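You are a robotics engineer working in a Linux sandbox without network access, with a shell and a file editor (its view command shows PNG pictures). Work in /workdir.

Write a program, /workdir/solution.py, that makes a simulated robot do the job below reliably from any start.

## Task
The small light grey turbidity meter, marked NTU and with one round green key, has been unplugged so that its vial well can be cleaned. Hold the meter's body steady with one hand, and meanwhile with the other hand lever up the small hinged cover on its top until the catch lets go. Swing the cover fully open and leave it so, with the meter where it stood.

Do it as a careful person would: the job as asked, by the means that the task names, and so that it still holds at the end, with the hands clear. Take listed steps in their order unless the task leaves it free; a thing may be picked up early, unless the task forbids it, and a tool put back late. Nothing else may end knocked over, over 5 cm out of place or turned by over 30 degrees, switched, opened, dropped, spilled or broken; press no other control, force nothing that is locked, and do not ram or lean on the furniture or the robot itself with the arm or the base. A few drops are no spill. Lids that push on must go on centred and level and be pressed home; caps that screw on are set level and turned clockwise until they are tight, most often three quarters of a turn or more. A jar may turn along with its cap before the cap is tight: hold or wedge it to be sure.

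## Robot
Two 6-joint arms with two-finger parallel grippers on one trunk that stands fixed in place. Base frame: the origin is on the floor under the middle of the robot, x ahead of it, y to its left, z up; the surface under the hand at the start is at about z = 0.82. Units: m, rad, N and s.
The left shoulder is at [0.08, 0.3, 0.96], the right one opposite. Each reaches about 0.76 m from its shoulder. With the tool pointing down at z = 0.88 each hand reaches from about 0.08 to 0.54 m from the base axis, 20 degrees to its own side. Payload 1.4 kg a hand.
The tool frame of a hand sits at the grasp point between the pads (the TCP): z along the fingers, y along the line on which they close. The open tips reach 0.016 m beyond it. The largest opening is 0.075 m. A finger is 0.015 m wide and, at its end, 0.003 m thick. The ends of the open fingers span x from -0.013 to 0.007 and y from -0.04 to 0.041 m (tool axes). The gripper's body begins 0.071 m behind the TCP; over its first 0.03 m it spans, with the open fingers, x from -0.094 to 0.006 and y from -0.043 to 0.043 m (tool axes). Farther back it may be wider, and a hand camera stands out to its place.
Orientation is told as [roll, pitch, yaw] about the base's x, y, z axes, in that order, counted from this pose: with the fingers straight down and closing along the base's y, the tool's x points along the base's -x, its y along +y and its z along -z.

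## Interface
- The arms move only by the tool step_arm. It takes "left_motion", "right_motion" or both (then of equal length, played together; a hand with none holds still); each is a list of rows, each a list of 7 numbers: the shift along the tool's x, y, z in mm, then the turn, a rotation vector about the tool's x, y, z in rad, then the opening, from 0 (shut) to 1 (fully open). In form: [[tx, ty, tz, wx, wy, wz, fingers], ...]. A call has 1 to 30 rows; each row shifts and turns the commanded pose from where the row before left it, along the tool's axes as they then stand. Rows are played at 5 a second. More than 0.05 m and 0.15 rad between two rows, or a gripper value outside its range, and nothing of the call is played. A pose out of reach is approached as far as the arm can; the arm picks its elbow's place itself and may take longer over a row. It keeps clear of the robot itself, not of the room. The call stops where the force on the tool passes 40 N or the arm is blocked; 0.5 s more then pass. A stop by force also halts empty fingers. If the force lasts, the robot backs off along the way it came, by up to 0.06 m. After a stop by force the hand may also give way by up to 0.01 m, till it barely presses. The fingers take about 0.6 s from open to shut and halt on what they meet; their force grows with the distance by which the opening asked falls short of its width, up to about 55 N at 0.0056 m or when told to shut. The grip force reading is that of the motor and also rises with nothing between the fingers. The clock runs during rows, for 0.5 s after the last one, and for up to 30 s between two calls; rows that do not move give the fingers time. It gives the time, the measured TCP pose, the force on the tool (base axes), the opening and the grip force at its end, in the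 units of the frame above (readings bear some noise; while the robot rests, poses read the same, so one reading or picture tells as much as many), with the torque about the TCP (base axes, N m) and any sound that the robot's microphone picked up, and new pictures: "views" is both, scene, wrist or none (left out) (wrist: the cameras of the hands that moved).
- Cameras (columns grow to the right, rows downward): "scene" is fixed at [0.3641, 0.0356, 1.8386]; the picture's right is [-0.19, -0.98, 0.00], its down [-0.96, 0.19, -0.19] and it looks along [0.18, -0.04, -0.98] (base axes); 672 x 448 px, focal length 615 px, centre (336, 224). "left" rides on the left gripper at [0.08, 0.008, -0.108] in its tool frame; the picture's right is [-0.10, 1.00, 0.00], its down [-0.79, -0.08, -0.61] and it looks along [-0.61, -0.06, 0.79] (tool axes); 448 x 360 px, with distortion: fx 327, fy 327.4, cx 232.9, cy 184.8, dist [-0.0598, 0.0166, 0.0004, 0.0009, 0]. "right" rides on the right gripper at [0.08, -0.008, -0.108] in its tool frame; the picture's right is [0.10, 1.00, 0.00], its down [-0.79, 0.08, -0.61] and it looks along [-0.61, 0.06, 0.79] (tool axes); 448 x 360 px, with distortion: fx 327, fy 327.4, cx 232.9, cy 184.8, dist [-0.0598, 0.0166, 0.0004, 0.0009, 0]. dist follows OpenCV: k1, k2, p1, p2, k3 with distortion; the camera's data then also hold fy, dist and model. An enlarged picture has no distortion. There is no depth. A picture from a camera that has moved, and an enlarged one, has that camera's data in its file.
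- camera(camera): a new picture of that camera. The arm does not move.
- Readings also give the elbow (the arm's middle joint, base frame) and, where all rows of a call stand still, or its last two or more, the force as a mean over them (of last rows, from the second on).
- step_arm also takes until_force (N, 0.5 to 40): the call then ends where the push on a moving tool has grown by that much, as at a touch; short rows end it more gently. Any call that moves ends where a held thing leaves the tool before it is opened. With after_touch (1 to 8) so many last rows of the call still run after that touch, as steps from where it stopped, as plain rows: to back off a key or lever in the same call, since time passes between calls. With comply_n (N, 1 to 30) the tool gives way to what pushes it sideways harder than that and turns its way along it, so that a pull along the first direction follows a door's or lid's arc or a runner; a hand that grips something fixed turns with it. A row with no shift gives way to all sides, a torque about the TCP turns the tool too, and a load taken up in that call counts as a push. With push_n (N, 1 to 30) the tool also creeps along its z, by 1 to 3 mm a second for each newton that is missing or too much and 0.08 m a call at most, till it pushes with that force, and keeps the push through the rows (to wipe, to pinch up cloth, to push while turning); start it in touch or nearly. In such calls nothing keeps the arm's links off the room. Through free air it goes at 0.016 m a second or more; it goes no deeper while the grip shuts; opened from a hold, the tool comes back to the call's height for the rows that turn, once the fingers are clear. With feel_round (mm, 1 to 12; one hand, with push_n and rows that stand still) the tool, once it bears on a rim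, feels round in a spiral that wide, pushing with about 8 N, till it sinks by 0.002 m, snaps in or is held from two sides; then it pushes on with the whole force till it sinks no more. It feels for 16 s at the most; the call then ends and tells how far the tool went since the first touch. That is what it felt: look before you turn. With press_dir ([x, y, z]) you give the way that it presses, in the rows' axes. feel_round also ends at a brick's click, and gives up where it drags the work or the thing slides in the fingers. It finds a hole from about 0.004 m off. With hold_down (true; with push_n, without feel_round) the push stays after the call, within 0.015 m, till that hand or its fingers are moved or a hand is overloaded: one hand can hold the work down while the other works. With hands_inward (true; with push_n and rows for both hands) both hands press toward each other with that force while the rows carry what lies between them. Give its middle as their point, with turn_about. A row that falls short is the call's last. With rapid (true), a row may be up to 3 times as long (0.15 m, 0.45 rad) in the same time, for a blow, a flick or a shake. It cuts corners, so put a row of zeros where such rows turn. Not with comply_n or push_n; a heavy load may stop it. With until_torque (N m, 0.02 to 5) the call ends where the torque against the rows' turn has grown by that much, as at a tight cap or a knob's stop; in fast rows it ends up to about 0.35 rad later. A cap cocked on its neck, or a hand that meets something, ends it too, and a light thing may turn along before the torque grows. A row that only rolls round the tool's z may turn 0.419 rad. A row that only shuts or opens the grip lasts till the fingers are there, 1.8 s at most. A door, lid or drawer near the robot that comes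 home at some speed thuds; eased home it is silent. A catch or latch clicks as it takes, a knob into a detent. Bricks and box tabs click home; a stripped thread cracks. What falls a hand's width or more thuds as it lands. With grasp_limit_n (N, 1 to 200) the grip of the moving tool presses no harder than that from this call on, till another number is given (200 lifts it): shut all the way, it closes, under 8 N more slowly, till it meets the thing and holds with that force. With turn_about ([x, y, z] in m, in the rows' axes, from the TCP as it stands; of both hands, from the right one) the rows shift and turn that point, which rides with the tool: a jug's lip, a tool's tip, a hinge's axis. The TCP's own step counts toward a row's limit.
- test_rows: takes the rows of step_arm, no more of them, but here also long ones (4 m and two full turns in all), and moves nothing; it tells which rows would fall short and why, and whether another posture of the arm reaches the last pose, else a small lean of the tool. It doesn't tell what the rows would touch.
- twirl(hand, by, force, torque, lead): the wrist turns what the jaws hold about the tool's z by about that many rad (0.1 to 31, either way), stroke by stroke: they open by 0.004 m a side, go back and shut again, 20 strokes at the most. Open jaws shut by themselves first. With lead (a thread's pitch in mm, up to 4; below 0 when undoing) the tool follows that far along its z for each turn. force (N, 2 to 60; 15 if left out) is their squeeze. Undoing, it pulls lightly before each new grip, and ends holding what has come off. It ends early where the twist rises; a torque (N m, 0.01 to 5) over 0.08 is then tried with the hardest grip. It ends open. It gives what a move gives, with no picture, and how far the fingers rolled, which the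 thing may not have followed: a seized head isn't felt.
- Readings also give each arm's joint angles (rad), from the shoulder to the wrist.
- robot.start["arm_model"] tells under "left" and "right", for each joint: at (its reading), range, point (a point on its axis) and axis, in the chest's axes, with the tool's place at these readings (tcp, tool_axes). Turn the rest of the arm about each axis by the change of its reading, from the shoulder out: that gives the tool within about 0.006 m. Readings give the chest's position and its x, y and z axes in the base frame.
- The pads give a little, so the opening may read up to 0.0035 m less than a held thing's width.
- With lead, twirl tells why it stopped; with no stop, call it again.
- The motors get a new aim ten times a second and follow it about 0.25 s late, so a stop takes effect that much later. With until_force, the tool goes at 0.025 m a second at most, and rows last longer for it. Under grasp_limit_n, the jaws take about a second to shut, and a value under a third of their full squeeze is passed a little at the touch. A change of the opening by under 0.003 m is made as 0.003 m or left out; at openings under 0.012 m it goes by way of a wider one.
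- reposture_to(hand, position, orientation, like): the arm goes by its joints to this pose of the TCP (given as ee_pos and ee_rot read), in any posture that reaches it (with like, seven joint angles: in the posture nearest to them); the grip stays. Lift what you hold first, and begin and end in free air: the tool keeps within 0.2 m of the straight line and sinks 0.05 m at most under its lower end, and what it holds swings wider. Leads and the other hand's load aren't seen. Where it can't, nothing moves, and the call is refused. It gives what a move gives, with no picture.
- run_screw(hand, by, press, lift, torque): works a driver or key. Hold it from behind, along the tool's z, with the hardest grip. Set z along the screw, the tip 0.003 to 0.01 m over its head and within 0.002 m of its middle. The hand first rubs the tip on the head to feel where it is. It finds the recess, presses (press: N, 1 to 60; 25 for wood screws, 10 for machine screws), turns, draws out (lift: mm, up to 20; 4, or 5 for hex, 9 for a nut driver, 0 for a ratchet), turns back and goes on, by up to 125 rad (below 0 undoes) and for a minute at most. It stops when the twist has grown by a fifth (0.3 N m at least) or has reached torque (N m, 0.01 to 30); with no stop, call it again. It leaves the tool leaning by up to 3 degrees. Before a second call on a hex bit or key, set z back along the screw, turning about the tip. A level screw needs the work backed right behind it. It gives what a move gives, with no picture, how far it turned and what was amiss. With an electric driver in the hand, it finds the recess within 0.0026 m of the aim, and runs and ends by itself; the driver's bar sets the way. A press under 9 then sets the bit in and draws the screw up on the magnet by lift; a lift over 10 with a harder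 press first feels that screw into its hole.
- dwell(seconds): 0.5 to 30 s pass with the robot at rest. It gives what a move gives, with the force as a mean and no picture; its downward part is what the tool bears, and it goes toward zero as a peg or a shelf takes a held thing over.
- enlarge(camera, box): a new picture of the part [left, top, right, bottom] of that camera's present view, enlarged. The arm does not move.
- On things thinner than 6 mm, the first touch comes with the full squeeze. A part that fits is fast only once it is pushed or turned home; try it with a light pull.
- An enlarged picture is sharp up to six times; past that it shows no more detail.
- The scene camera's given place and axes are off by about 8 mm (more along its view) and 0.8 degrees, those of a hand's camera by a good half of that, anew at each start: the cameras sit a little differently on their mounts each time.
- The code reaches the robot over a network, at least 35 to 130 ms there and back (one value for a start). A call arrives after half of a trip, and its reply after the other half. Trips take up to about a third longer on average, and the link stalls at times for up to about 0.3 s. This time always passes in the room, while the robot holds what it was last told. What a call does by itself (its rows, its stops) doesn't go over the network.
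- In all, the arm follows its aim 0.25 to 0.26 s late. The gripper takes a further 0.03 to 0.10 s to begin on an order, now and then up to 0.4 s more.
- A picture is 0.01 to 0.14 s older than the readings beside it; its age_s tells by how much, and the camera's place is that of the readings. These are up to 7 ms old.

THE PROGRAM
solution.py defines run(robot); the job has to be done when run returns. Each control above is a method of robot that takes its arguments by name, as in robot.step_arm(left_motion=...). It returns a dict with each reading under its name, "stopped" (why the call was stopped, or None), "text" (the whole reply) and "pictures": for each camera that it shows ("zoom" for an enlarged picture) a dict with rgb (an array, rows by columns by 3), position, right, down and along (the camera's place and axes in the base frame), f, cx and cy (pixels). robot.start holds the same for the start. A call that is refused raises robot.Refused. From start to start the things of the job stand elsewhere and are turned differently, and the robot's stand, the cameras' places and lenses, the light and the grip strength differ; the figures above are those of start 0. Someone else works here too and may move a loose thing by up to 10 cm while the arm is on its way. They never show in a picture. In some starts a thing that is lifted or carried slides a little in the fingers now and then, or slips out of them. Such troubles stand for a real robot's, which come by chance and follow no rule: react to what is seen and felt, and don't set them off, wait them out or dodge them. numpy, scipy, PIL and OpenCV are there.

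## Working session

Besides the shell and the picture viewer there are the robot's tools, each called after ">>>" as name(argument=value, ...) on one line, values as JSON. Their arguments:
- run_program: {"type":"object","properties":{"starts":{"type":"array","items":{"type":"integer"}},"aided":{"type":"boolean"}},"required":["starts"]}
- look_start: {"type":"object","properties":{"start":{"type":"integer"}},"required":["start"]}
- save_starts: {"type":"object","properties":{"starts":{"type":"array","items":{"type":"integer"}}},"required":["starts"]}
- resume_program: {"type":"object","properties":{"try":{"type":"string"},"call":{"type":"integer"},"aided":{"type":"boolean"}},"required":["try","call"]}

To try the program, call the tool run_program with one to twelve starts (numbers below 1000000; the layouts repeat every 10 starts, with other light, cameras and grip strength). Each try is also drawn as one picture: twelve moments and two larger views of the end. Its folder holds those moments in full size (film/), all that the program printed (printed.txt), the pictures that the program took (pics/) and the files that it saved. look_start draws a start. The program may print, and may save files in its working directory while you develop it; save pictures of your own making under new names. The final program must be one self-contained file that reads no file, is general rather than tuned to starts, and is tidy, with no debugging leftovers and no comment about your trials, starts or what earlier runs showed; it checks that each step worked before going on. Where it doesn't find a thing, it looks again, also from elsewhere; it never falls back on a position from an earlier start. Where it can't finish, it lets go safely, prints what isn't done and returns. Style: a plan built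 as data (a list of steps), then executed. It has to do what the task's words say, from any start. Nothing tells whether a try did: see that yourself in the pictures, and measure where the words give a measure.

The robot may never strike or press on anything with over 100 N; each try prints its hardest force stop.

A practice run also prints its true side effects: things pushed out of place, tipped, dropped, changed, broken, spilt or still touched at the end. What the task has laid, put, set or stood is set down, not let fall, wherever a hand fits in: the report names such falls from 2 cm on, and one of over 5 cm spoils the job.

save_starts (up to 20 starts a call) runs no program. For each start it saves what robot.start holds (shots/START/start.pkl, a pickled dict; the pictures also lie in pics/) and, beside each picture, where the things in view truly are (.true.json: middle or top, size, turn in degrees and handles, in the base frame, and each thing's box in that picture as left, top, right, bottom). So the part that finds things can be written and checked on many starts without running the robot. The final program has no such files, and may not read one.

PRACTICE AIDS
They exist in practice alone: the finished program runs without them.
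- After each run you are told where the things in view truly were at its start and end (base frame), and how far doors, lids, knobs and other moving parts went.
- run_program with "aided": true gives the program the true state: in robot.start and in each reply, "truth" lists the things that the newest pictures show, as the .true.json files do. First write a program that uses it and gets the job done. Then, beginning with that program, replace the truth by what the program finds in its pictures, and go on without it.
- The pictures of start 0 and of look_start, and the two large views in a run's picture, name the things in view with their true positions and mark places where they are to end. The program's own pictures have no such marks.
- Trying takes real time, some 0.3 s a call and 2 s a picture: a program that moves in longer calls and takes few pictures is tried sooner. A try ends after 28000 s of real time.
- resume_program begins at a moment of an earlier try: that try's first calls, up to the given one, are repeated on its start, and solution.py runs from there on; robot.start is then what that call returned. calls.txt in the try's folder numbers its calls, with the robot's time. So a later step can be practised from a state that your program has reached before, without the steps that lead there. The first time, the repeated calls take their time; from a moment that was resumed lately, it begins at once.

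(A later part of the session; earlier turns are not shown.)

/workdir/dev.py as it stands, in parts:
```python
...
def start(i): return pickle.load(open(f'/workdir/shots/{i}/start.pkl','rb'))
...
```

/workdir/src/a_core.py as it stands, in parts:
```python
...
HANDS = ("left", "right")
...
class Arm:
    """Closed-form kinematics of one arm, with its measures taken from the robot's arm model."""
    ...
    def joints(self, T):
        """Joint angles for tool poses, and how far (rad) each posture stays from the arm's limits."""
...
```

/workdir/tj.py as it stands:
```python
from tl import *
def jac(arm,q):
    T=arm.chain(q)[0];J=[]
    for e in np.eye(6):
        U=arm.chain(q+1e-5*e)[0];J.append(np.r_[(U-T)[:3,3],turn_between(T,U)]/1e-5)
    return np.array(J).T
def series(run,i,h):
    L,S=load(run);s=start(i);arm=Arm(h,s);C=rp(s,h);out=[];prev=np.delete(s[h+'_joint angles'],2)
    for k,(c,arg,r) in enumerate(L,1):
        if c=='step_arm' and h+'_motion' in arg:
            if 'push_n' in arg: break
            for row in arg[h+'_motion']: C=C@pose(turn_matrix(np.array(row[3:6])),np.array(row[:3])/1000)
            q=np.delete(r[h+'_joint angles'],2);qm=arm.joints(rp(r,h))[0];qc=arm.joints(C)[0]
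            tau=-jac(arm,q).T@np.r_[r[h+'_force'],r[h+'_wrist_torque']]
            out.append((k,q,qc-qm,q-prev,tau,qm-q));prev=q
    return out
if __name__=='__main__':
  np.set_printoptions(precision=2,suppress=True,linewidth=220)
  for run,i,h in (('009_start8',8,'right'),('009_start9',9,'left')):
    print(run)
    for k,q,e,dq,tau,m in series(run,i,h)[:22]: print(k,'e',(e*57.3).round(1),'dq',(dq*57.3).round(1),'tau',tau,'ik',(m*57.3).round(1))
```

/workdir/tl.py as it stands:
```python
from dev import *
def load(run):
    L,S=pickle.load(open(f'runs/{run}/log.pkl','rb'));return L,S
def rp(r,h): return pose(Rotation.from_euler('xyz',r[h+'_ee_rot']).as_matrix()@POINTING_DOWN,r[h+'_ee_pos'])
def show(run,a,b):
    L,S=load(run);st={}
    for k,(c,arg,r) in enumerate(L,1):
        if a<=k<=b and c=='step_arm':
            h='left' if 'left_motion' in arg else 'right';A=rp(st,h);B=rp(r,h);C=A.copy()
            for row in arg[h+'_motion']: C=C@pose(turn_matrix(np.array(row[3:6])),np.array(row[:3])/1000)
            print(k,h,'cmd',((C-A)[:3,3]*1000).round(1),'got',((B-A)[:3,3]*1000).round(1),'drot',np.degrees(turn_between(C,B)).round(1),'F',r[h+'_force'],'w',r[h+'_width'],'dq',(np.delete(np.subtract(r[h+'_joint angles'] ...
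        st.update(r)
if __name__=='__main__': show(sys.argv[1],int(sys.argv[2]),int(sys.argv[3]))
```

>>> run_program(starts=[2,12,19], aided=true)

```text
start 2: the program ran to its end; ended at 279 s after 143 calls; force stops 0; side effects: none; picture: runs/010_start2/film.png
truly, at the start (base frame, m): turbidity meter middle [0.475, -0.004, 0.862], turned -94.0 degrees; turbidity meter lid middle [0.532, -0.008, 0.933], turned to -0.0 degrees (shut 0.0, open 90.0); cuvette middle [0.48, 0.273, 0.849], turned -84.0 degrees; cuvette middle [0.48, 0.247, 0.849], turned -113.0 degrees; cuvette middle [0.48, 0.22, 0.849], turned -113.0 degrees; cuvette rack middle [0.48, 0.22, 0.831], turned -90.0 degrees; cuvette middle [0.48, 0.194, 0.849], turned -89.0 degrees; extraction flask middle [0.46, -0.36, 0.873], turned -90.0 degrees; turbidity meter power key middle [0.386, 0.043, 0.874], slid to -0.0 (shut 0.0, open 0.002); turbidity meter read key middle [0.379, -0.036, 0.874], slid to -0.0 (shut 0.0, open 0.002); spectrophotometer wavelength dial middle [0.668, 0.425, 0.953], turned to 0.0 degrees (shut 0.0, open 270.0); photometry cupboard left drawer middle [0.591, 0.4, 0.67], slid to 0.0 (shut 0.0, open 0.39); spectrophotometer read key middle [0.672, 0.51, 0.944], slid to -0.0 (shut 0.0, open 0.002); spectrophotometer power key middle [0.747, 0.4, 0.97], slid to -0.0 (shut 0.0, open 0.002); centrifuge cupboard left drawer middle [0.591, -0.4, 0.67], slid to 0.0 (shut 0.0, open 0.39); spectrophotometer zero key middle [0.672, 0.55, 0.944], slid to -0.0 (shut 0.0, open 0.002)
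truly, at the end (base frame, m): turbidity meter middle [0.475, -0.004, 0.862], turned -94.0 degrees; turbidity meter lid middle [0.532, -0.008, 0.933], turned to -0.0 degrees (shut 0.0, open 90.0); bottle-top dispenser plunger middle [0.72, -0.26, 1.165], slid to -0.0 (shut 0.0, open 0.035); cuvette middle [0.48, 0.194, 0.849], turned -89.0 degrees; bottle-top dispenser middle [0.686, -0.26, 0.97], turned -90.0 degrees; cuvette middle [0.48, 0.22, 0.849], turned -113.0 degrees; turbidity meter power key middle [0.386, 0.043, 0.874], slid to -0.0 (shut 0.0, open 0.002); cuvette middle [0.48, 0.247, 0.849], turned -113.0 degrees; turbidity meter read key middle [0.379, -0.036, 0.874], slid to -0.0 (shut 0.0, open 0.002); cuvette rack middle [0.48, 0.22, 0.831], turned -90.0 degrees; cuvette middle [0.48, 0.273, 0.849], turned -84.0 degrees; turbidity meter cord middle [0.718, -0.077, 0.831]; turbidity meter plug middle [0.781, -0.11, 0.841], turned 1.0 degrees; spectrophotometer wavelength dial middle [0.668, 0.425, 0.953], turned to 0.0 degrees (shut 0.0, open 270.0); spectrophotometer power key middle [0.747, 0.4, 0.97], slid to -0.0 (shut 0.0, open 0.002); spectrophotometer read key middle [0.672, 0.51, 0.944], slid to -0.0 (shut 0.0, open 0.002)
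truly, parts that move: turbidity meter lid turns from 0 (shut) to 90 (open) degrees: -0 at the start, -0 to -0 on the way, -0 at the end; turbidity meter power key slides from 0 (shut) to 2 (open) mm: -0 at the start, -0 to -0 on the way, -0 at the end; turbidity meter read key slides from 0 (shut) to 2 (open) mm: -0 at the start, -0 to -0 on the way, -0 at the end; spectrophotometer wavelength dial turns from 0 (shut) to 270 (open) degrees: 0 at the start, 0 to 0 on the way, 0 at the end; photometry cupboard left drawer slides from 0 (shut) to 390 (open) mm: 0 at the start, 0 to 0 on the way, 0 at the end; spectrophotometer read key slides from 0 (shut) to 2 (open) mm: -0 at the start, -0 to -0 on the way, -0 at the end; spectrophotometer power key slides from 0 (shut) to 2 (open) mm: -0 at the start, -0 to -0 on the way, -0 at the end; centrifuge cupboard left drawer slides from 0 (shut) to 390 (open) mm: 0 at the start, 0 to 0 on the way, 0 at the end
79.4
left_ee_pos: [0.5516, 0.124, 1.0962]
left_ee_rot: [-0.632, -0.512, 0.69]
left_force: [2.5, -0.5, 1.9]
left_mean force: [3.14, -0.69, 2.02]
left_wrist_torque: [0.05, 0.0, -0.04]
left_width: 0.0749
left_gripper_force: 0.0
left_joint angles: [0.281, 0.457, 0.0, 0.99, 0.906, 1.564, 0.803]
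left_elbow: [0.1911, 0.2621, 1.1971]
right_ee_pos: [0.5513, -0.1277, 1.097]
right_ee_rot: [0.627, -0.52, -0.686]
right_force: [-3.4, -1.1, -2.4]
right_mean force: [-3.9, -1.09, -3.23]
right_wrist_torque: [-0.03, -0.03, 0.04]
right_width: 0.0749
right_gripper_force: 0.1
right_joint angles: [0.276, 0.449, 0.0, 0.997, 0.904, 1.566, 0.792]
right_elbow: [0.1899, -0.263, 1.1979]
left joints allow a turn about the tool's z of: [2.967, -1.222]
right joints allow a turn about the tool's z of: [1.222, -2.967]
chest position: [0.0001, 0.0001, 0.9601]
chest axes: [[1.0, 0.0, 0.0], [0.0, 1.0, 0.0], [0.0, 0.0, 1.0]]

start 12: the program ran to its end; ended at 282 s after 143 calls; force stops 0; side effects: none; picture: runs/010_start12/film.png
truly, at the start (base frame, m): turbidity meter middle [0.475, -0.004, 0.862], turned -94.0 degrees; turbidity meter lid middle [0.532, -0.008, 0.933], turned to -0.0 degrees (shut 0.0, open 90.0); cuvette middle [0.48, 0.273, 0.849], turned -84.0 degrees; cuvette middle [0.48, 0.247, 0.849], turned -113.0 degrees; cuvette middle [0.48, 0.22, 0.849], turned -113.0 degrees; cuvette rack middle [0.48, 0.22, 0.831], turned -90.0 degrees; cuvette middle [0.48, 0.194, 0.849], turned -89.0 degrees; extraction flask middle [0.46, -0.36, 0.873], turned -90.0 degrees; turbidity meter power key middle [0.386, 0.043, 0.874], slid to -0.0 (shut 0.0, open 0.002); turbidity meter read key middle [0.379, -0.036, 0.874], slid to -0.0 (shut 0.0, open 0.002); spectrophotometer wavelength dial middle [0.668, 0.425, 0.953], turned to 0.0 degrees (shut 0.0, open 270.0); photometry cupboard left drawer middle [0.591, 0.4, 0.67], slid to 0.0 (shut 0.0, open 0.39); centrifuge cupboard left drawer middle [0.591, -0.4, 0.67], slid to 0.0 (shut 0.0, open 0.39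); photometry cupboard right drawer middle [0.591, 0.0, 0.67], slid to 0.0 (shut 0.0, open 0.39); bottle-top dispenser middle [0.686, -0.26, 0.97], turned -90.0 degrees
truly, at the end (base frame, m): turbidity meter middle [0.475, -0.004, 0.862], turned -94.0 degrees; turbidity meter lid middle [0.532, -0.008, 0.933], turned to -0.0 degrees (shut 0.0, open 90.0); bottle-top dispenser plunger middle [0.72, -0.26, 1.165], slid to -0.0 (shut 0.0, open 0.035); bottle-top dispenser volume dial middle [0.72, -0.298, 1.063], turned to 90.0 degrees (shut 0.0, open 180.0); bottle-top dispenser middle [0.686, -0.26, 0.97], turned -90.0 degrees; cuvette middle [0.48, 0.22, 0.849], turned -113.0 degrees; turbidity meter read key middle [0.379, -0.036, 0.874], slid to -0.0 (shut 0.0, open 0.002); turbidity meter power key middle [0.386, 0.043, 0.874], slid to -0.0 (shut 0.0, open 0.002); cuvette middle [0.48, 0.247, 0.849], turned -113.0 degrees; cuvette rack middle [0.48, 0.22, 0.831], turned -90.0 degrees; cuvette middle [0.48, 0.273, 0.849], turned -84.0 degrees; turbidity meter cord middle [0.718, -0.077, 0.831]; turbidity meter plug middle [0.781, -0.11, 0.841], turned 1.0 degrees; extraction flask middle [0.46, -0.36, 0.873], turned -90.0 degrees; spectrophotometer wavelength dial middle [0.668, 0.425, 0.953], turned to 0.0 degrees (shut 0.0, open 270.0)
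truly, parts that move: turbidity meter lid turns from 0 (shut) to 90 (open) degrees: -0 at the start, -0 to -0 on the way, -0 at the end; turbidity meter power key slides from 0 (shut) to 2 (open) mm: -0 at the start, -0 to -0 on the way, -0 at the end; turbidity meter read key slides from 0 (shut) to 2 (open) mm: -0 at the start, -0 to -0 on the way, -0 at the end; spectrophotometer wavelength dial turns from 0 (shut) to 270 (open) degrees: 0 at the start, 0 to 0 on the way, 0 at the end; photometry cupboard left drawer slides from 0 (shut) to 390 (open) mm: 0 at the start, 0 to 0 on the way, 0 at the end; centrifuge cupboard left drawer slides from 0 (shut) to 390 (open) mm: 0 at the start, 0 to 0 on the way, 0 at the end; photometry cupboard right drawer slides from 0 (shut) to 390 (open) mm: 0 at the start, 0 to 0 on the way, 0 at the end; bottle-top dispenser volume dial turns from 0 (shut) to 180 (open) degrees: 90 at the start, 90 to 90 on the way, 90 at the end
82.2
left_ee_pos: [0.5529, 0.126, 1.0968]
left_ee_rot: [-0.634, -0.52, 0.693]
left_force: [3.9, -1.0, 2.7]
left_mean force: [4.68, -1.28, 3.28]
left_wrist_torque: [0.01, 0.01, -0.01]
left_width: 0.075
left_gripper_force: 0.2
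left_joint angles: [0.278, 0.452, 0.0, 1.0, 0.894, 1.567, 0.798]
left_elbow: [0.1899, 0.2629, 1.1979]
right_ee_pos: [0.5509, -0.1252, 1.0941]
right_ee_rot: [0.625, -0.515, -0.684]
right_force: [-1.4, 0.0, -0.8]
right_mean force: [-0.07, -0.48, -0.64]
right_wrist_torque: [-0.01, 0.0, 0.04]
right_width: 0.075
right_gripper_force: 0.1
right_joint angles: [0.281, 0.45, 0.0, 1.005, 0.899, 1.566, 0.798]
right_elbow: [0.1902, -0.2631, 1.1978]
left joints allow a turn about the tool's z of: [2.967, -1.222]
right joints allow a turn about the tool's z of: [1.222, -2.967]
chest position: [-0.0001, -0.0001, 0.9601]
chest axes: [[1.0, 0.0, 0.0], [0.0, 1.0, 0.0], [0.0, 0.0, 1.0]]

start 19: the program ran to its end; ended at 280 s after 144 calls; force stops 0; side effects: none; picture: runs/010_start19/film.png
truly, at the start (base frame, m): turbidity meter middle [0.613, 0.035, 0.862], turned -131.0 degrees; turbidity meter lid middle [0.656, -0.002, 0.933], turned to -0.0 degrees (shut 0.0, open 90.0); cuvette middle [0.38, 0.297, 0.849], turned -113.0 degrees; cuvette middle [0.38, 0.323, 0.849], turned -84.0 degrees; extraction flask middle [0.36, -0.31, 0.873], turned -90.0 degrees; cuvette middle [0.38, 0.27, 0.849], turned -113.0 degrees; cuvette rack middle [0.38, 0.27, 0.831], turned -90.0 degrees; cuvette middle [0.38, 0.244, 0.849], turned -89.0 degrees; bottle-top dispenser middle [0.586, -0.21, 0.97], turned -90.0 degrees; turbidity meter power key middle [0.57, 0.127, 0.874], slid to -0.0 (shut 0.0, open 0.002); turbidity meter read key middle [0.517, 0.067, 0.874], slid to -0.0 (shut 0.0, open 0.002); bottle-top dispenser volume dial middle [0.62, -0.248, 1.063], turned to 90.0 degrees (shut 0.0, open 180.0); bench centrifuge middle [0.656, -0.55, 0.93], turned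 -90.0 degrees; bottle-top dispenser plunger middle [0.62, -0.21, 1.165], slid to -0.0 (shut 0.0, open 0.035); turbidity meter cord middle [0.779, -0.104, 0.835]; spectrophotometer middle [0.685, 0.63, 0.905], turned -90.0 degrees
truly, at the end (base frame, m): turbidity meter middle [0.613, 0.035, 0.862], turned -131.0 degrees; turbidity meter lid middle [0.656, -0.002, 0.933], turned to -0.0 degrees (shut 0.0, open 90.0); bottle-top dispenser plunger middle [0.62, -0.21, 1.165], slid to -0.0 (shut 0.0, open 0.035); bottle-top dispenser volume dial middle [0.62, -0.248, 1.063], turned to 90.0 degrees (shut 0.0, open 180.0); bottle-top dispenser middle [0.586, -0.21, 0.97], turned -90.0 degrees; turbidity meter power key middle [0.57, 0.127, 0.874], slid to -0.0 (shut 0.0, open 0.002); turbidity meter read key middle [0.517, 0.067, 0.874], slid to -0.0 (shut 0.0, open 0.002); cuvette middle [0.38, 0.244, 0.849], turned -89.0 degrees; cuvette middle [0.38, 0.27, 0.849], turned -113.0 degrees; cuvette middle [0.38, 0.297, 0.849], turned -113.0 degrees; cuvette rack middle [0.38, 0.27, 0.831], turned -90.0 degrees; turbidity meter cord middle [0.779, -0.104, 0.835]; cuvette middle [0.38, 0.323, 0.849], turned -84.0 degrees; extraction flask middle [0.36, -0.31, 0.873], turned -90.0 degrees; turbidity meter plug middle [0.83, -0.001, 0.841], turned 1.0 degrees
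truly, parts that move: turbidity meter lid turns from 0 (shut) to 90 (open) degrees: -0 at the start, -0 to -0 on the way, -0 at the end; turbidity meter power key slides from 0 (shut) to 2 (open) mm: -0 at the start, -0 to -0 on the way, -0 at the end; turbidity meter read key slides from 0 (shut) to 2 (open) mm: -0 at the start, -0 to -0 on the way, -0 at the end; bottle-top dispenser volume dial turns from 0 (shut) to 180 (open) degrees: 90 at the start, 90 to 90 on the way, 90 at the end; bottle-top dispenser plunger slides from 0 (shut) to 35 (open) mm: -0 at the start, -0 to -0 on the way, -0 at the end
_s: 279.9
left_ee_pos: [0.552, 0.1265, 1.0955]
left_ee_rot: [-0.628, -0.52, 0.686]
left_force: [0.2, -0.4, -0.3]
left_mean force: [0.35, 0.16, -0.2]
left_wrist_torque: [0.0, 0.02, -0.05]
left_width: 0.0749
left_gripper_force: 0.1
left_joint angles: [0.278, 0.452, 0.0, 0.998, 0.899, 1.566, 0.794]
left_elbow: [0.19, 0.2629, 1.197]
right_ee_pos: [0.5517, -0.1267, 1.0949]
right_ee_rot: [0.625, -0.517, -0.688]
right_force: [-0.9, -0.9, -1.5]
right_mean force: [-1.43, -0.58, -1.42]
right_wrist_torque: [-0.03, -0.01, 0.0]
right_width: 0.0
right_gripper_force: 9.6
right_joint angles: [0.276, 0.454, 0.0, 0.998, 0.902, 1.564, 0.796]
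right_elbow: [0.19, -0.2629, 1.1969]
left joints allow a turn about the tool's z of: [2.967, -1.222]
right joints allow a turn about the tool's z of: [1.222, -2.967]
chest position: [0.0002, -0.0002, 0.96]
chest axes: [[1.0, 0.0, 0.0], [0.0, 1.0, 0.0], [0.0, 0.0, 1.0]]
```

```bash
cd /workdir && cat > tk.py <<'EOF'
from tj import *
np.set_printoptions(precision=2,suppress=True,linewidth=220)
import matplotlib; matplotlib.use('Agg'); import matplotlib.pyplot as plt
EOF
python -c "import matplotlib" 2>&1 | tail -1
cat > tk.py <<'EOF'
from tj import *
np.set_printoptions(precision=2,suppress=True,linewidth=220)
for i in (2,12,19):
    D=pickle.load(open(f'runs/010_start{i}/ident.pkl','rb'));s=start(i)
    for h in HANDS:
        arm=Arm(h,s)
        for P in (0,1):
            d=D[P*66:(P+1)*66]
            E=np.array([x[2][h]-arm.joints(rp(x[3],h))[0] for x in d])*57.3
            Q=np.array([np.delete(x[3][h+'_joint angles'],2) for x in d])
            TAU=np.array([-jac(arm,q).T@np.r_[x[3][h+'_mean force'],x[3][h+'_wrist_torque']] for x,q in zip(d,Q)])
            if i==2 and h=='left':
                for j in range(6):
                    print(j,'e',E[j*11:(j+1)*11,j],'tau',TAU[j*11:(j+1)*11,j])
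            band=[(E[j*11:(j+1)*11,j][[0,9,10]].mean()-E[j*11:(j+1)*11,j][[4,5,6]].mean())/2 for j in range(6)]
            K=[np.polyfit(E[j*11:(j+1)*11,j]/57.3,TAU[j*11:(j+1)*11,j],1)[0] for j in range(6)]
            print(i,h,P,'band',np.array(band),'K',np.array(K))
EOF
python tk.py
```

```text
ModuleNotFoundError: No module named 'matplotlib'
0 e [-0.14 -0.31 -0.48 -0.56 -0.54 -0.53 -0.53 -0.3  -0.24 -0.16 -0.2 ] tau [ 0.45 -0.35 -0.35 -0.03 -0.47 -0.48 -0.58  0.41  0.44  0.23  0.46]
1 e [ 0.27 -0.69 -0.58 -0.62 -0.69 -0.51 -0.49  0.03 -0.12 -0.08 -0.16] tau [ 0.36 -0.27 -0.28 -0.46 -0.3  -0.26 -0.42 -0.29 -0.2  -0.21 -0.29]
2 e [ 1.08  0.08  0.19 -0.21  0.08  0.26  0.25  1.06  1.07  0.95  0.73] tau [ 1.08 -1.11 -1.6  -1.29 -1.53 -0.47 -0.73  0.91  1.1   0.94  1.31]
3 e [1.67 0.67 0.3  0.42 0.77 0.47 0.12 0.98 1.33 1.51 1.52] tau [ 0.51 -0.49  0.05  0.3   0.3   0.17 -0.16  0.04  0.08  0.43  0.12]
4 e [ 0.36 -0.27 -0.45 -0.62 -0.31 -0.31 -1.05 -0.11  0.06 -0.21  0.25] tau [ 0.17  0.04 -0.01 -0.1   0.04  0.01 -0.17 -0.09  0.09 -0.01  0.06]
5 e [ 0.12 -0.63 -0.46 -0.52 -0.62 -0.48 -0.62  0.21  0.32  0.29  0.38] tau [-0.01 -0.03 -0.04 -0.06 -0.02 -0.06 -0.09  0.06  0.01  0.04 -0.  ]
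2 left 0 band [0.18 0.29 0.36 0.56 0.34 0.42] K [121.73  25.57 131.92  14.08  11.45   4.49]
0 e [ 0.02 -0.64 -0.51 -0.59 -0.47 -0.38 -0.7  -0.07 -0.32 -0.01 -0.2 ] tau [ 0.39 -0.55 -0.31 -0.18 -0.4  -0.39 -0.3   0.2   0.25  0.11  0.21]
1 e [-0.32 -1.23 -1.82 -1.96 -1.54 -1.71 -1.66 -0.63 -0.42 -0.59 -0.23] tau [ 0.35  0.25  0.14 -0.37 -0.19 -0.34 -0.49  0.5  -0.67 -0.26  0.38]
2 e [1.62 1.71 1.36 0.46 1.06 1.61 0.78 1.68 1.32 0.97 1.09] tau [-0.7  -1.55 -1.95 -0.54 -0.56 -1.93 -1.35  0.6   1.09 -0.15  0.4 ]
3 e [-0.36 -0.92 -0.74 -0.93 -0.72 -0.79 -1.44  0.07  0.22  0.26 -0.29] tau [-0.8  -1.53  0.16  0.26  0.42 -0.32 -1.14  1.16  0.55  0.3  -0.8 ]
4 e [ 0.05 -0.42 -0.5  -0.48 -0.51 -0.56 -0.19  0.29  0.55  0.1   0.19] tau [-0.03 -0.07 -0.05 -0.08 -0.03 -0.03  0.04  0.01  0.09  0.02  0.03]
5 e [ 0.01 -0.9  -0.89 -0.65 -0.67 -0.79 -0.85 -0.19 -0.16  0.06 -0.12] tau [ 0.12 -0.08 -0.02 -0.13 -0.17 -0.16 -0.1  -0.04  0.04 -0.03 -0.05]
2 left 1 band [0.23 0.63 0.04 0.43 0.27 0.38] K [ 59.93  12.91 -16.21  50.02   6.21   8.2 ]
2 right 0 band [0.21 0.39 0.53 0.57 0.44 0.33] K [ 56.79  30.52 133.86  23.47   6.99   8.47]
2 right 1 band [0.19 0.87 0.05 0.38 0.5  0.38] K [94.7  33.26 59.58 -2.44  7.18 10.91]
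12 left 0 band [0.3  0.22 0.35 0.56 0.26 0.39] K [ 61.94  21.5  157.09  32.34  14.08   4.49]
12 left 1 band [ 0.17  0.69 -0.1   0.53  0.32  0.47] K [ 75.46  19.77 -30.47  36.39   7.4    1.06]
12 right 0 band [0.27 0.36 0.49 0.6  0.33 0.39] K [ 35.49  17.65 127.43  22.71  11.01   7.24]
12 right 1 band [0.19 0.92 0.11 0.57 0.42 0.32] K [ 86.94  17.84 121.28  12.33   0.58   9.17]
19 left 0 band [0.28 0.46 0.49 0.48 0.29 0.38] K [ 66.9   22.1  124.    -1.09   5.89   3.79]
19 left 1 band [ 0.22  0.78 -0.05  0.5   0.36  0.39] K [ 70.46 -31.22  42.77  30.34   4.3    8.21]
19 right 0 band [0.28 0.29 0.52 0.57 0.46 0.27] K [ 67.09  36.54 119.38  27.33   7.17   6.75]
19 right 1 band [0.15 0.84 0.07 0.65 0.31 0.38] K [107.34   7.9  -67.88  83.09   6.45   0.17]
```

```bash
cd /workdir && cat > tk2.py <<'EOF'
from tj import *
from scipy.optimize import least_squares
np.set_printoptions(precision=2,suppress=True,linewidth=220)
i=2;h='left'
D=pickle.load(open(f'runs/010_start{i}/ident.pkl','rb'));s=start(i);arm=Arm(h,s)
d=D[66:]
for x in d[11:44]:
    q=np.delete(x[3][h+'_joint angles'],2)
    print(x[0],x[1],'q',(q*57.3).round(1),'e',((x[2][h]-q)*57.3).round(1),'tau',-jac(arm,q).T@np.r_[x[3][h+'_mean force'],x[3][h+'_wrist_torque']], x[3][h+'_mean force'],x[3][h+'_wrist_torque'])
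EOF
python tk2.py
```

```text
1 5 q [16.1 30.4 56.7 51.8 89.9 46.3] e [-0.4 -0.4  1.5 -0.6 -0.2 -0.4] tau [ 0.19  0.35 -0.19 -0.43 -0.02  0.06] [-1.96, 1.1, 0.34] [0.0, 0.04, -0.01]
1 -1 q [16.  30.4 56.9 51.8 89.8 46.3] e [-0.3 -1.4  1.4 -0.6 -0.1 -0.4] tau [ 0.15  0.25  0.78  0.73 -0.08 -0.03] [2.94, -0.69, 1.11] [0.06, 0.01, -0.03]
1 -1 q [16.1 29.9 56.8 51.9 89.8 46.3] e [-0.4 -1.9  1.5 -0.7 -0.1 -0.4] tau [ 0.39  0.14  1.12  1.16 -0.15 -0.12] [5.0, -0.98, 1.38] [0.02, 0.04, -0.01]
1 -1 q [16.  28.9 56.9 51.8 89.8 46.3] e [-0.3 -1.9  1.4 -0.6 -0.1 -0.4] tau [ 0.19 -0.37  0.3   0.56 -0.12 -0.04] [2.77, -0.59, -0.16] [0.02, -0.03, 0.0]
1 -1 q [16.  27.6 57.3 51.5 89.8 46.3] e [-0.3 -1.6  1.  -0.3 -0.1 -0.4] tau [ 0.16 -0.19  0.48  0.63 -0.09 -0.1 ] [2.96, -0.78, 0.4] [0.0, 0.02, 0.03]
1 -1 q [16.  26.7 57.3 51.7 89.8 46.3] e [-0.3 -1.7  1.  -0.5 -0.1 -0.4] tau [ 0.02 -0.34  0.36  0.6  -0.04 -0.11] [2.82, -1.03, 0.05] [-0.02, -0.01, 0.03]
1 -5 q [16.1 21.7 57.1 51.5 89.9 46.3] e [-0.4 -1.7  1.1 -0.3 -0.2 -0.4] tau [ 0.33 -0.49 -0.01  0.28 -0.13 -0.01] [1.84, 0.05, -0.47] [-0.02, -0.04, -0.01]
1 1 q [16.  21.7 57.5 51.2 89.9 46.3] e [-0.3 -0.7  0.7 -0.  -0.2 -0.4] tau [ 0.11  0.5   0.68  0.48 -0.05 -0.02] [1.31, -0.21, 1.47] [0.04, -0.02, -0.01]
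1 1 q [16.1 22.5 57.  51.7 89.9 46.3] e [-0.4 -0.5  1.2 -0.5 -0.2 -0.4] tau [-0.06 -0.67 -1.55 -1.35  0.04  0.2 ] [-4.64, 1.6, -3.08] [-0.01, -0.03, -0.03]
1 1 q [16.1 23.7 56.6 52.  89.9 46.3] e [-0.4 -0.7  1.6 -0.8 -0.2 -0.4] tau [ 0.   -0.26 -0.91 -0.87 -0.    0.16] [-3.16, 1.2, -1.63] [0.03, -0.02, -0.03]
1 2 q [16.1 25.3 57.1 51.7 89.9 46.3] e [-0.4 -0.3  1.1 -0.5 -0.2 -0.4] tau [ 0.05  0.38  0.19 -0.02 -0.05  0.01] [-0.42, 0.18, 0.7] [0.06, 0.02, 0.04]
2 5 q [16.1 25.7 61.4 51.9 89.8 46.3] e [-0.4 -0.7  1.8 -0.7 -0.1 -0.4] tau [ 0.05 -0.14 -0.7  -0.66 -0.03  0.05] [-2.65, 0.95, -0.97] [-0.01, -0.03, 0.05]
2 -1 q [16.1 26.1 60.3 52.4 89.8 46.3] e [-0.4 -1.1  2.  -1.2 -0.1 -0.4] tau [-0.11 -0.92 -1.55 -1.19  0.01  0.12] [-3.87, 1.1, -2.76] [-0.01, 0.01, 0.03]
2 -1 q [16.2 26.2 59.8 52.  89.8 46.3] e [-0.5 -1.2  1.4 -0.8 -0.1 -0.4] tau [-0.   -1.18 -1.95 -1.47 -0.02  0.25] [-4.68, 1.79, -3.58] [0.01, -0.02, -0.05]
2 -1 q [16.1 26.2 59.4 51.5 89.8 46.4] e [-0.4 -1.2  0.8 -0.3 -0.1 -0.5] tau [-0.05 -0.49 -0.54 -0.34 -0.03  0.06] [-0.72, 0.13, -1.07] [0.05, 0.03, 0.01]
2 -1 q [16.1 26.2 58.1 51.9 89.8 46.4] e [-0.4 -1.2  1.2 -0.7 -0.1 -0.5] tau [ 0.05 -0.47 -0.56 -0.37 -0.02  0.06] [-0.85, 0.44, -1.14] [0.0, 0.02, -0.02]
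2 -1 q [16.2 26.4 56.5 52.1 89.8 46.4] e [-0.5 -1.4  1.8 -0.9 -0.1 -0.5] tau [ 0.1  -1.29 -1.93 -1.43 -0.05  0.21] [-4.31, 1.8, -3.89] [-0.02, -0.03, -0.02]
2 -5 q [16.  26.4 52.4 51.9 89.7 46.4] e [-0.3 -1.4  0.8 -0.7  0.  -0.5] tau [-0.17 -1.01 -1.35 -1.    0.01  0.14] [-2.81, 0.64, -2.9] [0.03, 0.0, 0.01]
2 1 q [16.1 26.3 52.5 51.9 89.8 46.4] e [-0.4 -1.3  1.8 -0.7 -0.1 -0.5] tau [-0.11  0.36  0.6   0.48  0.05 -0.07] [1.51, -0.73, 1.3] [0.0, 0.03, -0.01]
2 1 q [16.1 26.2 53.9 51.6 89.8 46.4] e [-0.4 -1.2  1.3 -0.4 -0.1 -0.5] tau [ 0.09  0.55  1.09  0.95 -0.02 -0.1 ] [3.14, -0.89, 2.03] [-0.01, -0.03, -0.02]
2 1 q [16.1 26.2 55.  51.4 89.8 46.4] e [-0.4 -1.2  1.2 -0.2 -0.1 -0.5] tau [ 0.04 -0.21 -0.15 -0.04 -0.01  0.01] [0.07, 0.07, -0.42] [-0.01, -0.01, -0.01]
2 2 q [16.1 26.  57.1 51.4 89.8 46.4] e [-0.4 -1.   1.1 -0.2 -0.1 -0.5] tau [ 0.01  0.26  0.4   0.3  -0.01 -0.03] [0.92, -0.3, 0.76] [0.01, -0.01, 0.0]
3 5 q [16.1 26.1 56.9 56.6 89.9 46.3] e [-0.4 -1.1  1.4 -0.4 -0.2 -0.4] tau [-0.24 -0.73 -1.1  -0.8   0.08  0.13] [-2.68, 0.57, -2.34] [-0.04, -0.06, -0.05]
3 -1 q [16.2 26.2 56.6 56.2 89.9 46.4] e [-0.5 -1.2  1.6 -1.  -0.2 -0.5] tau [ 0.04 -1.22 -1.96 -1.53 -0.03  0.21] [-4.7, 1.82, -3.79] [-0.02, 0.01, -0.02]
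3 -1 q [16.1 26.1 56.8 54.9 89.8 46.4] e [-0.4 -1.1  1.5 -0.7 -0.1 -0.5] tau [ 0.14  0.2   0.24  0.16 -0.06  0.02] [0.48, 0.13, 0.5] [0.03, -0.02, -0.01]
3 -1 q [16.1 26.3 56.4 54.2 89.9 46.4] e [-0.4 -1.3  1.9 -1.  -0.2 -0.5] tau [ 0.22  0.11  0.29  0.26 -0.1  -0.03] [1.11, -0.01, 0.56] [0.04, 0.02, 0.03]
3 -1 q [16.1 26.3 56.6 53.  89.8 46.4] e [-0.4 -1.3  1.6 -0.8 -0.1 -0.5] tau [ 0.06  0.28  0.53  0.42 -0.03 -0.07] [1.47, -0.44, 1.05] [0.02, 0.03, 0.02]
3 -1 q [16.1 26.3 56.5 52.  89.8 46.4] e [-0.4 -1.3  1.8 -0.8 -0.1 -0.5] tau [ 0.11 -0.22 -0.38 -0.32 -0.05  0.05] [-0.91, 0.52, -0.64] [0.02, 0.03, 0.01]
3 -5 q [16.1 26.4 56.4 47.7 89.8 46.5] e [-0.4 -1.4  1.9 -1.5 -0.1 -0.6] tau [-0.02 -0.77 -1.37 -1.14  0.    0.12] [-3.6, 1.18, -2.45] [0.01, 0.06, 0.03]
3 1 q [16.1 26.2 57.2 47.1 89.8 46.5] e [-0.4 -1.2  1.1  0.1 -0.1 -0.6] tau [ 0.15  0.67  1.37  1.16 -0.07 -0.15] [3.98, -1.16, 2.44] [0.0, -0.02, 0.02]
3 1 q [16.1 26.2 57.1 48.2 89.8 46.5] e [-0.4 -1.2  1.1  0.  -0.1 -0.6] tau [ 0.07  0.26  0.63  0.55 -0.07 -0.04] [2.01, -0.59, 1.1] [0.05, -0.01, 0.01]
3 1 q [16.1 26.2 57.1 49.  89.8 46.5] e [-0.4 -1.2  1.1  0.2 -0.1 -0.6] tau [ 0.27  0.07  0.3   0.3  -0.1  -0.06] [1.26, 0.01, 0.44] [-0.01, -0.01, 0.04]
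3 2 q [16.1 26.3 56.8 51.7 89.9 46.5] e [-0.4 -1.3  1.5 -0.5 -0.2 -0.6] tau [-0.02 -0.8  -1.13 -0.8  -0.03  0.13] [-2.43, 0.82, -2.38] [0.01, -0.05, 0.0]
```

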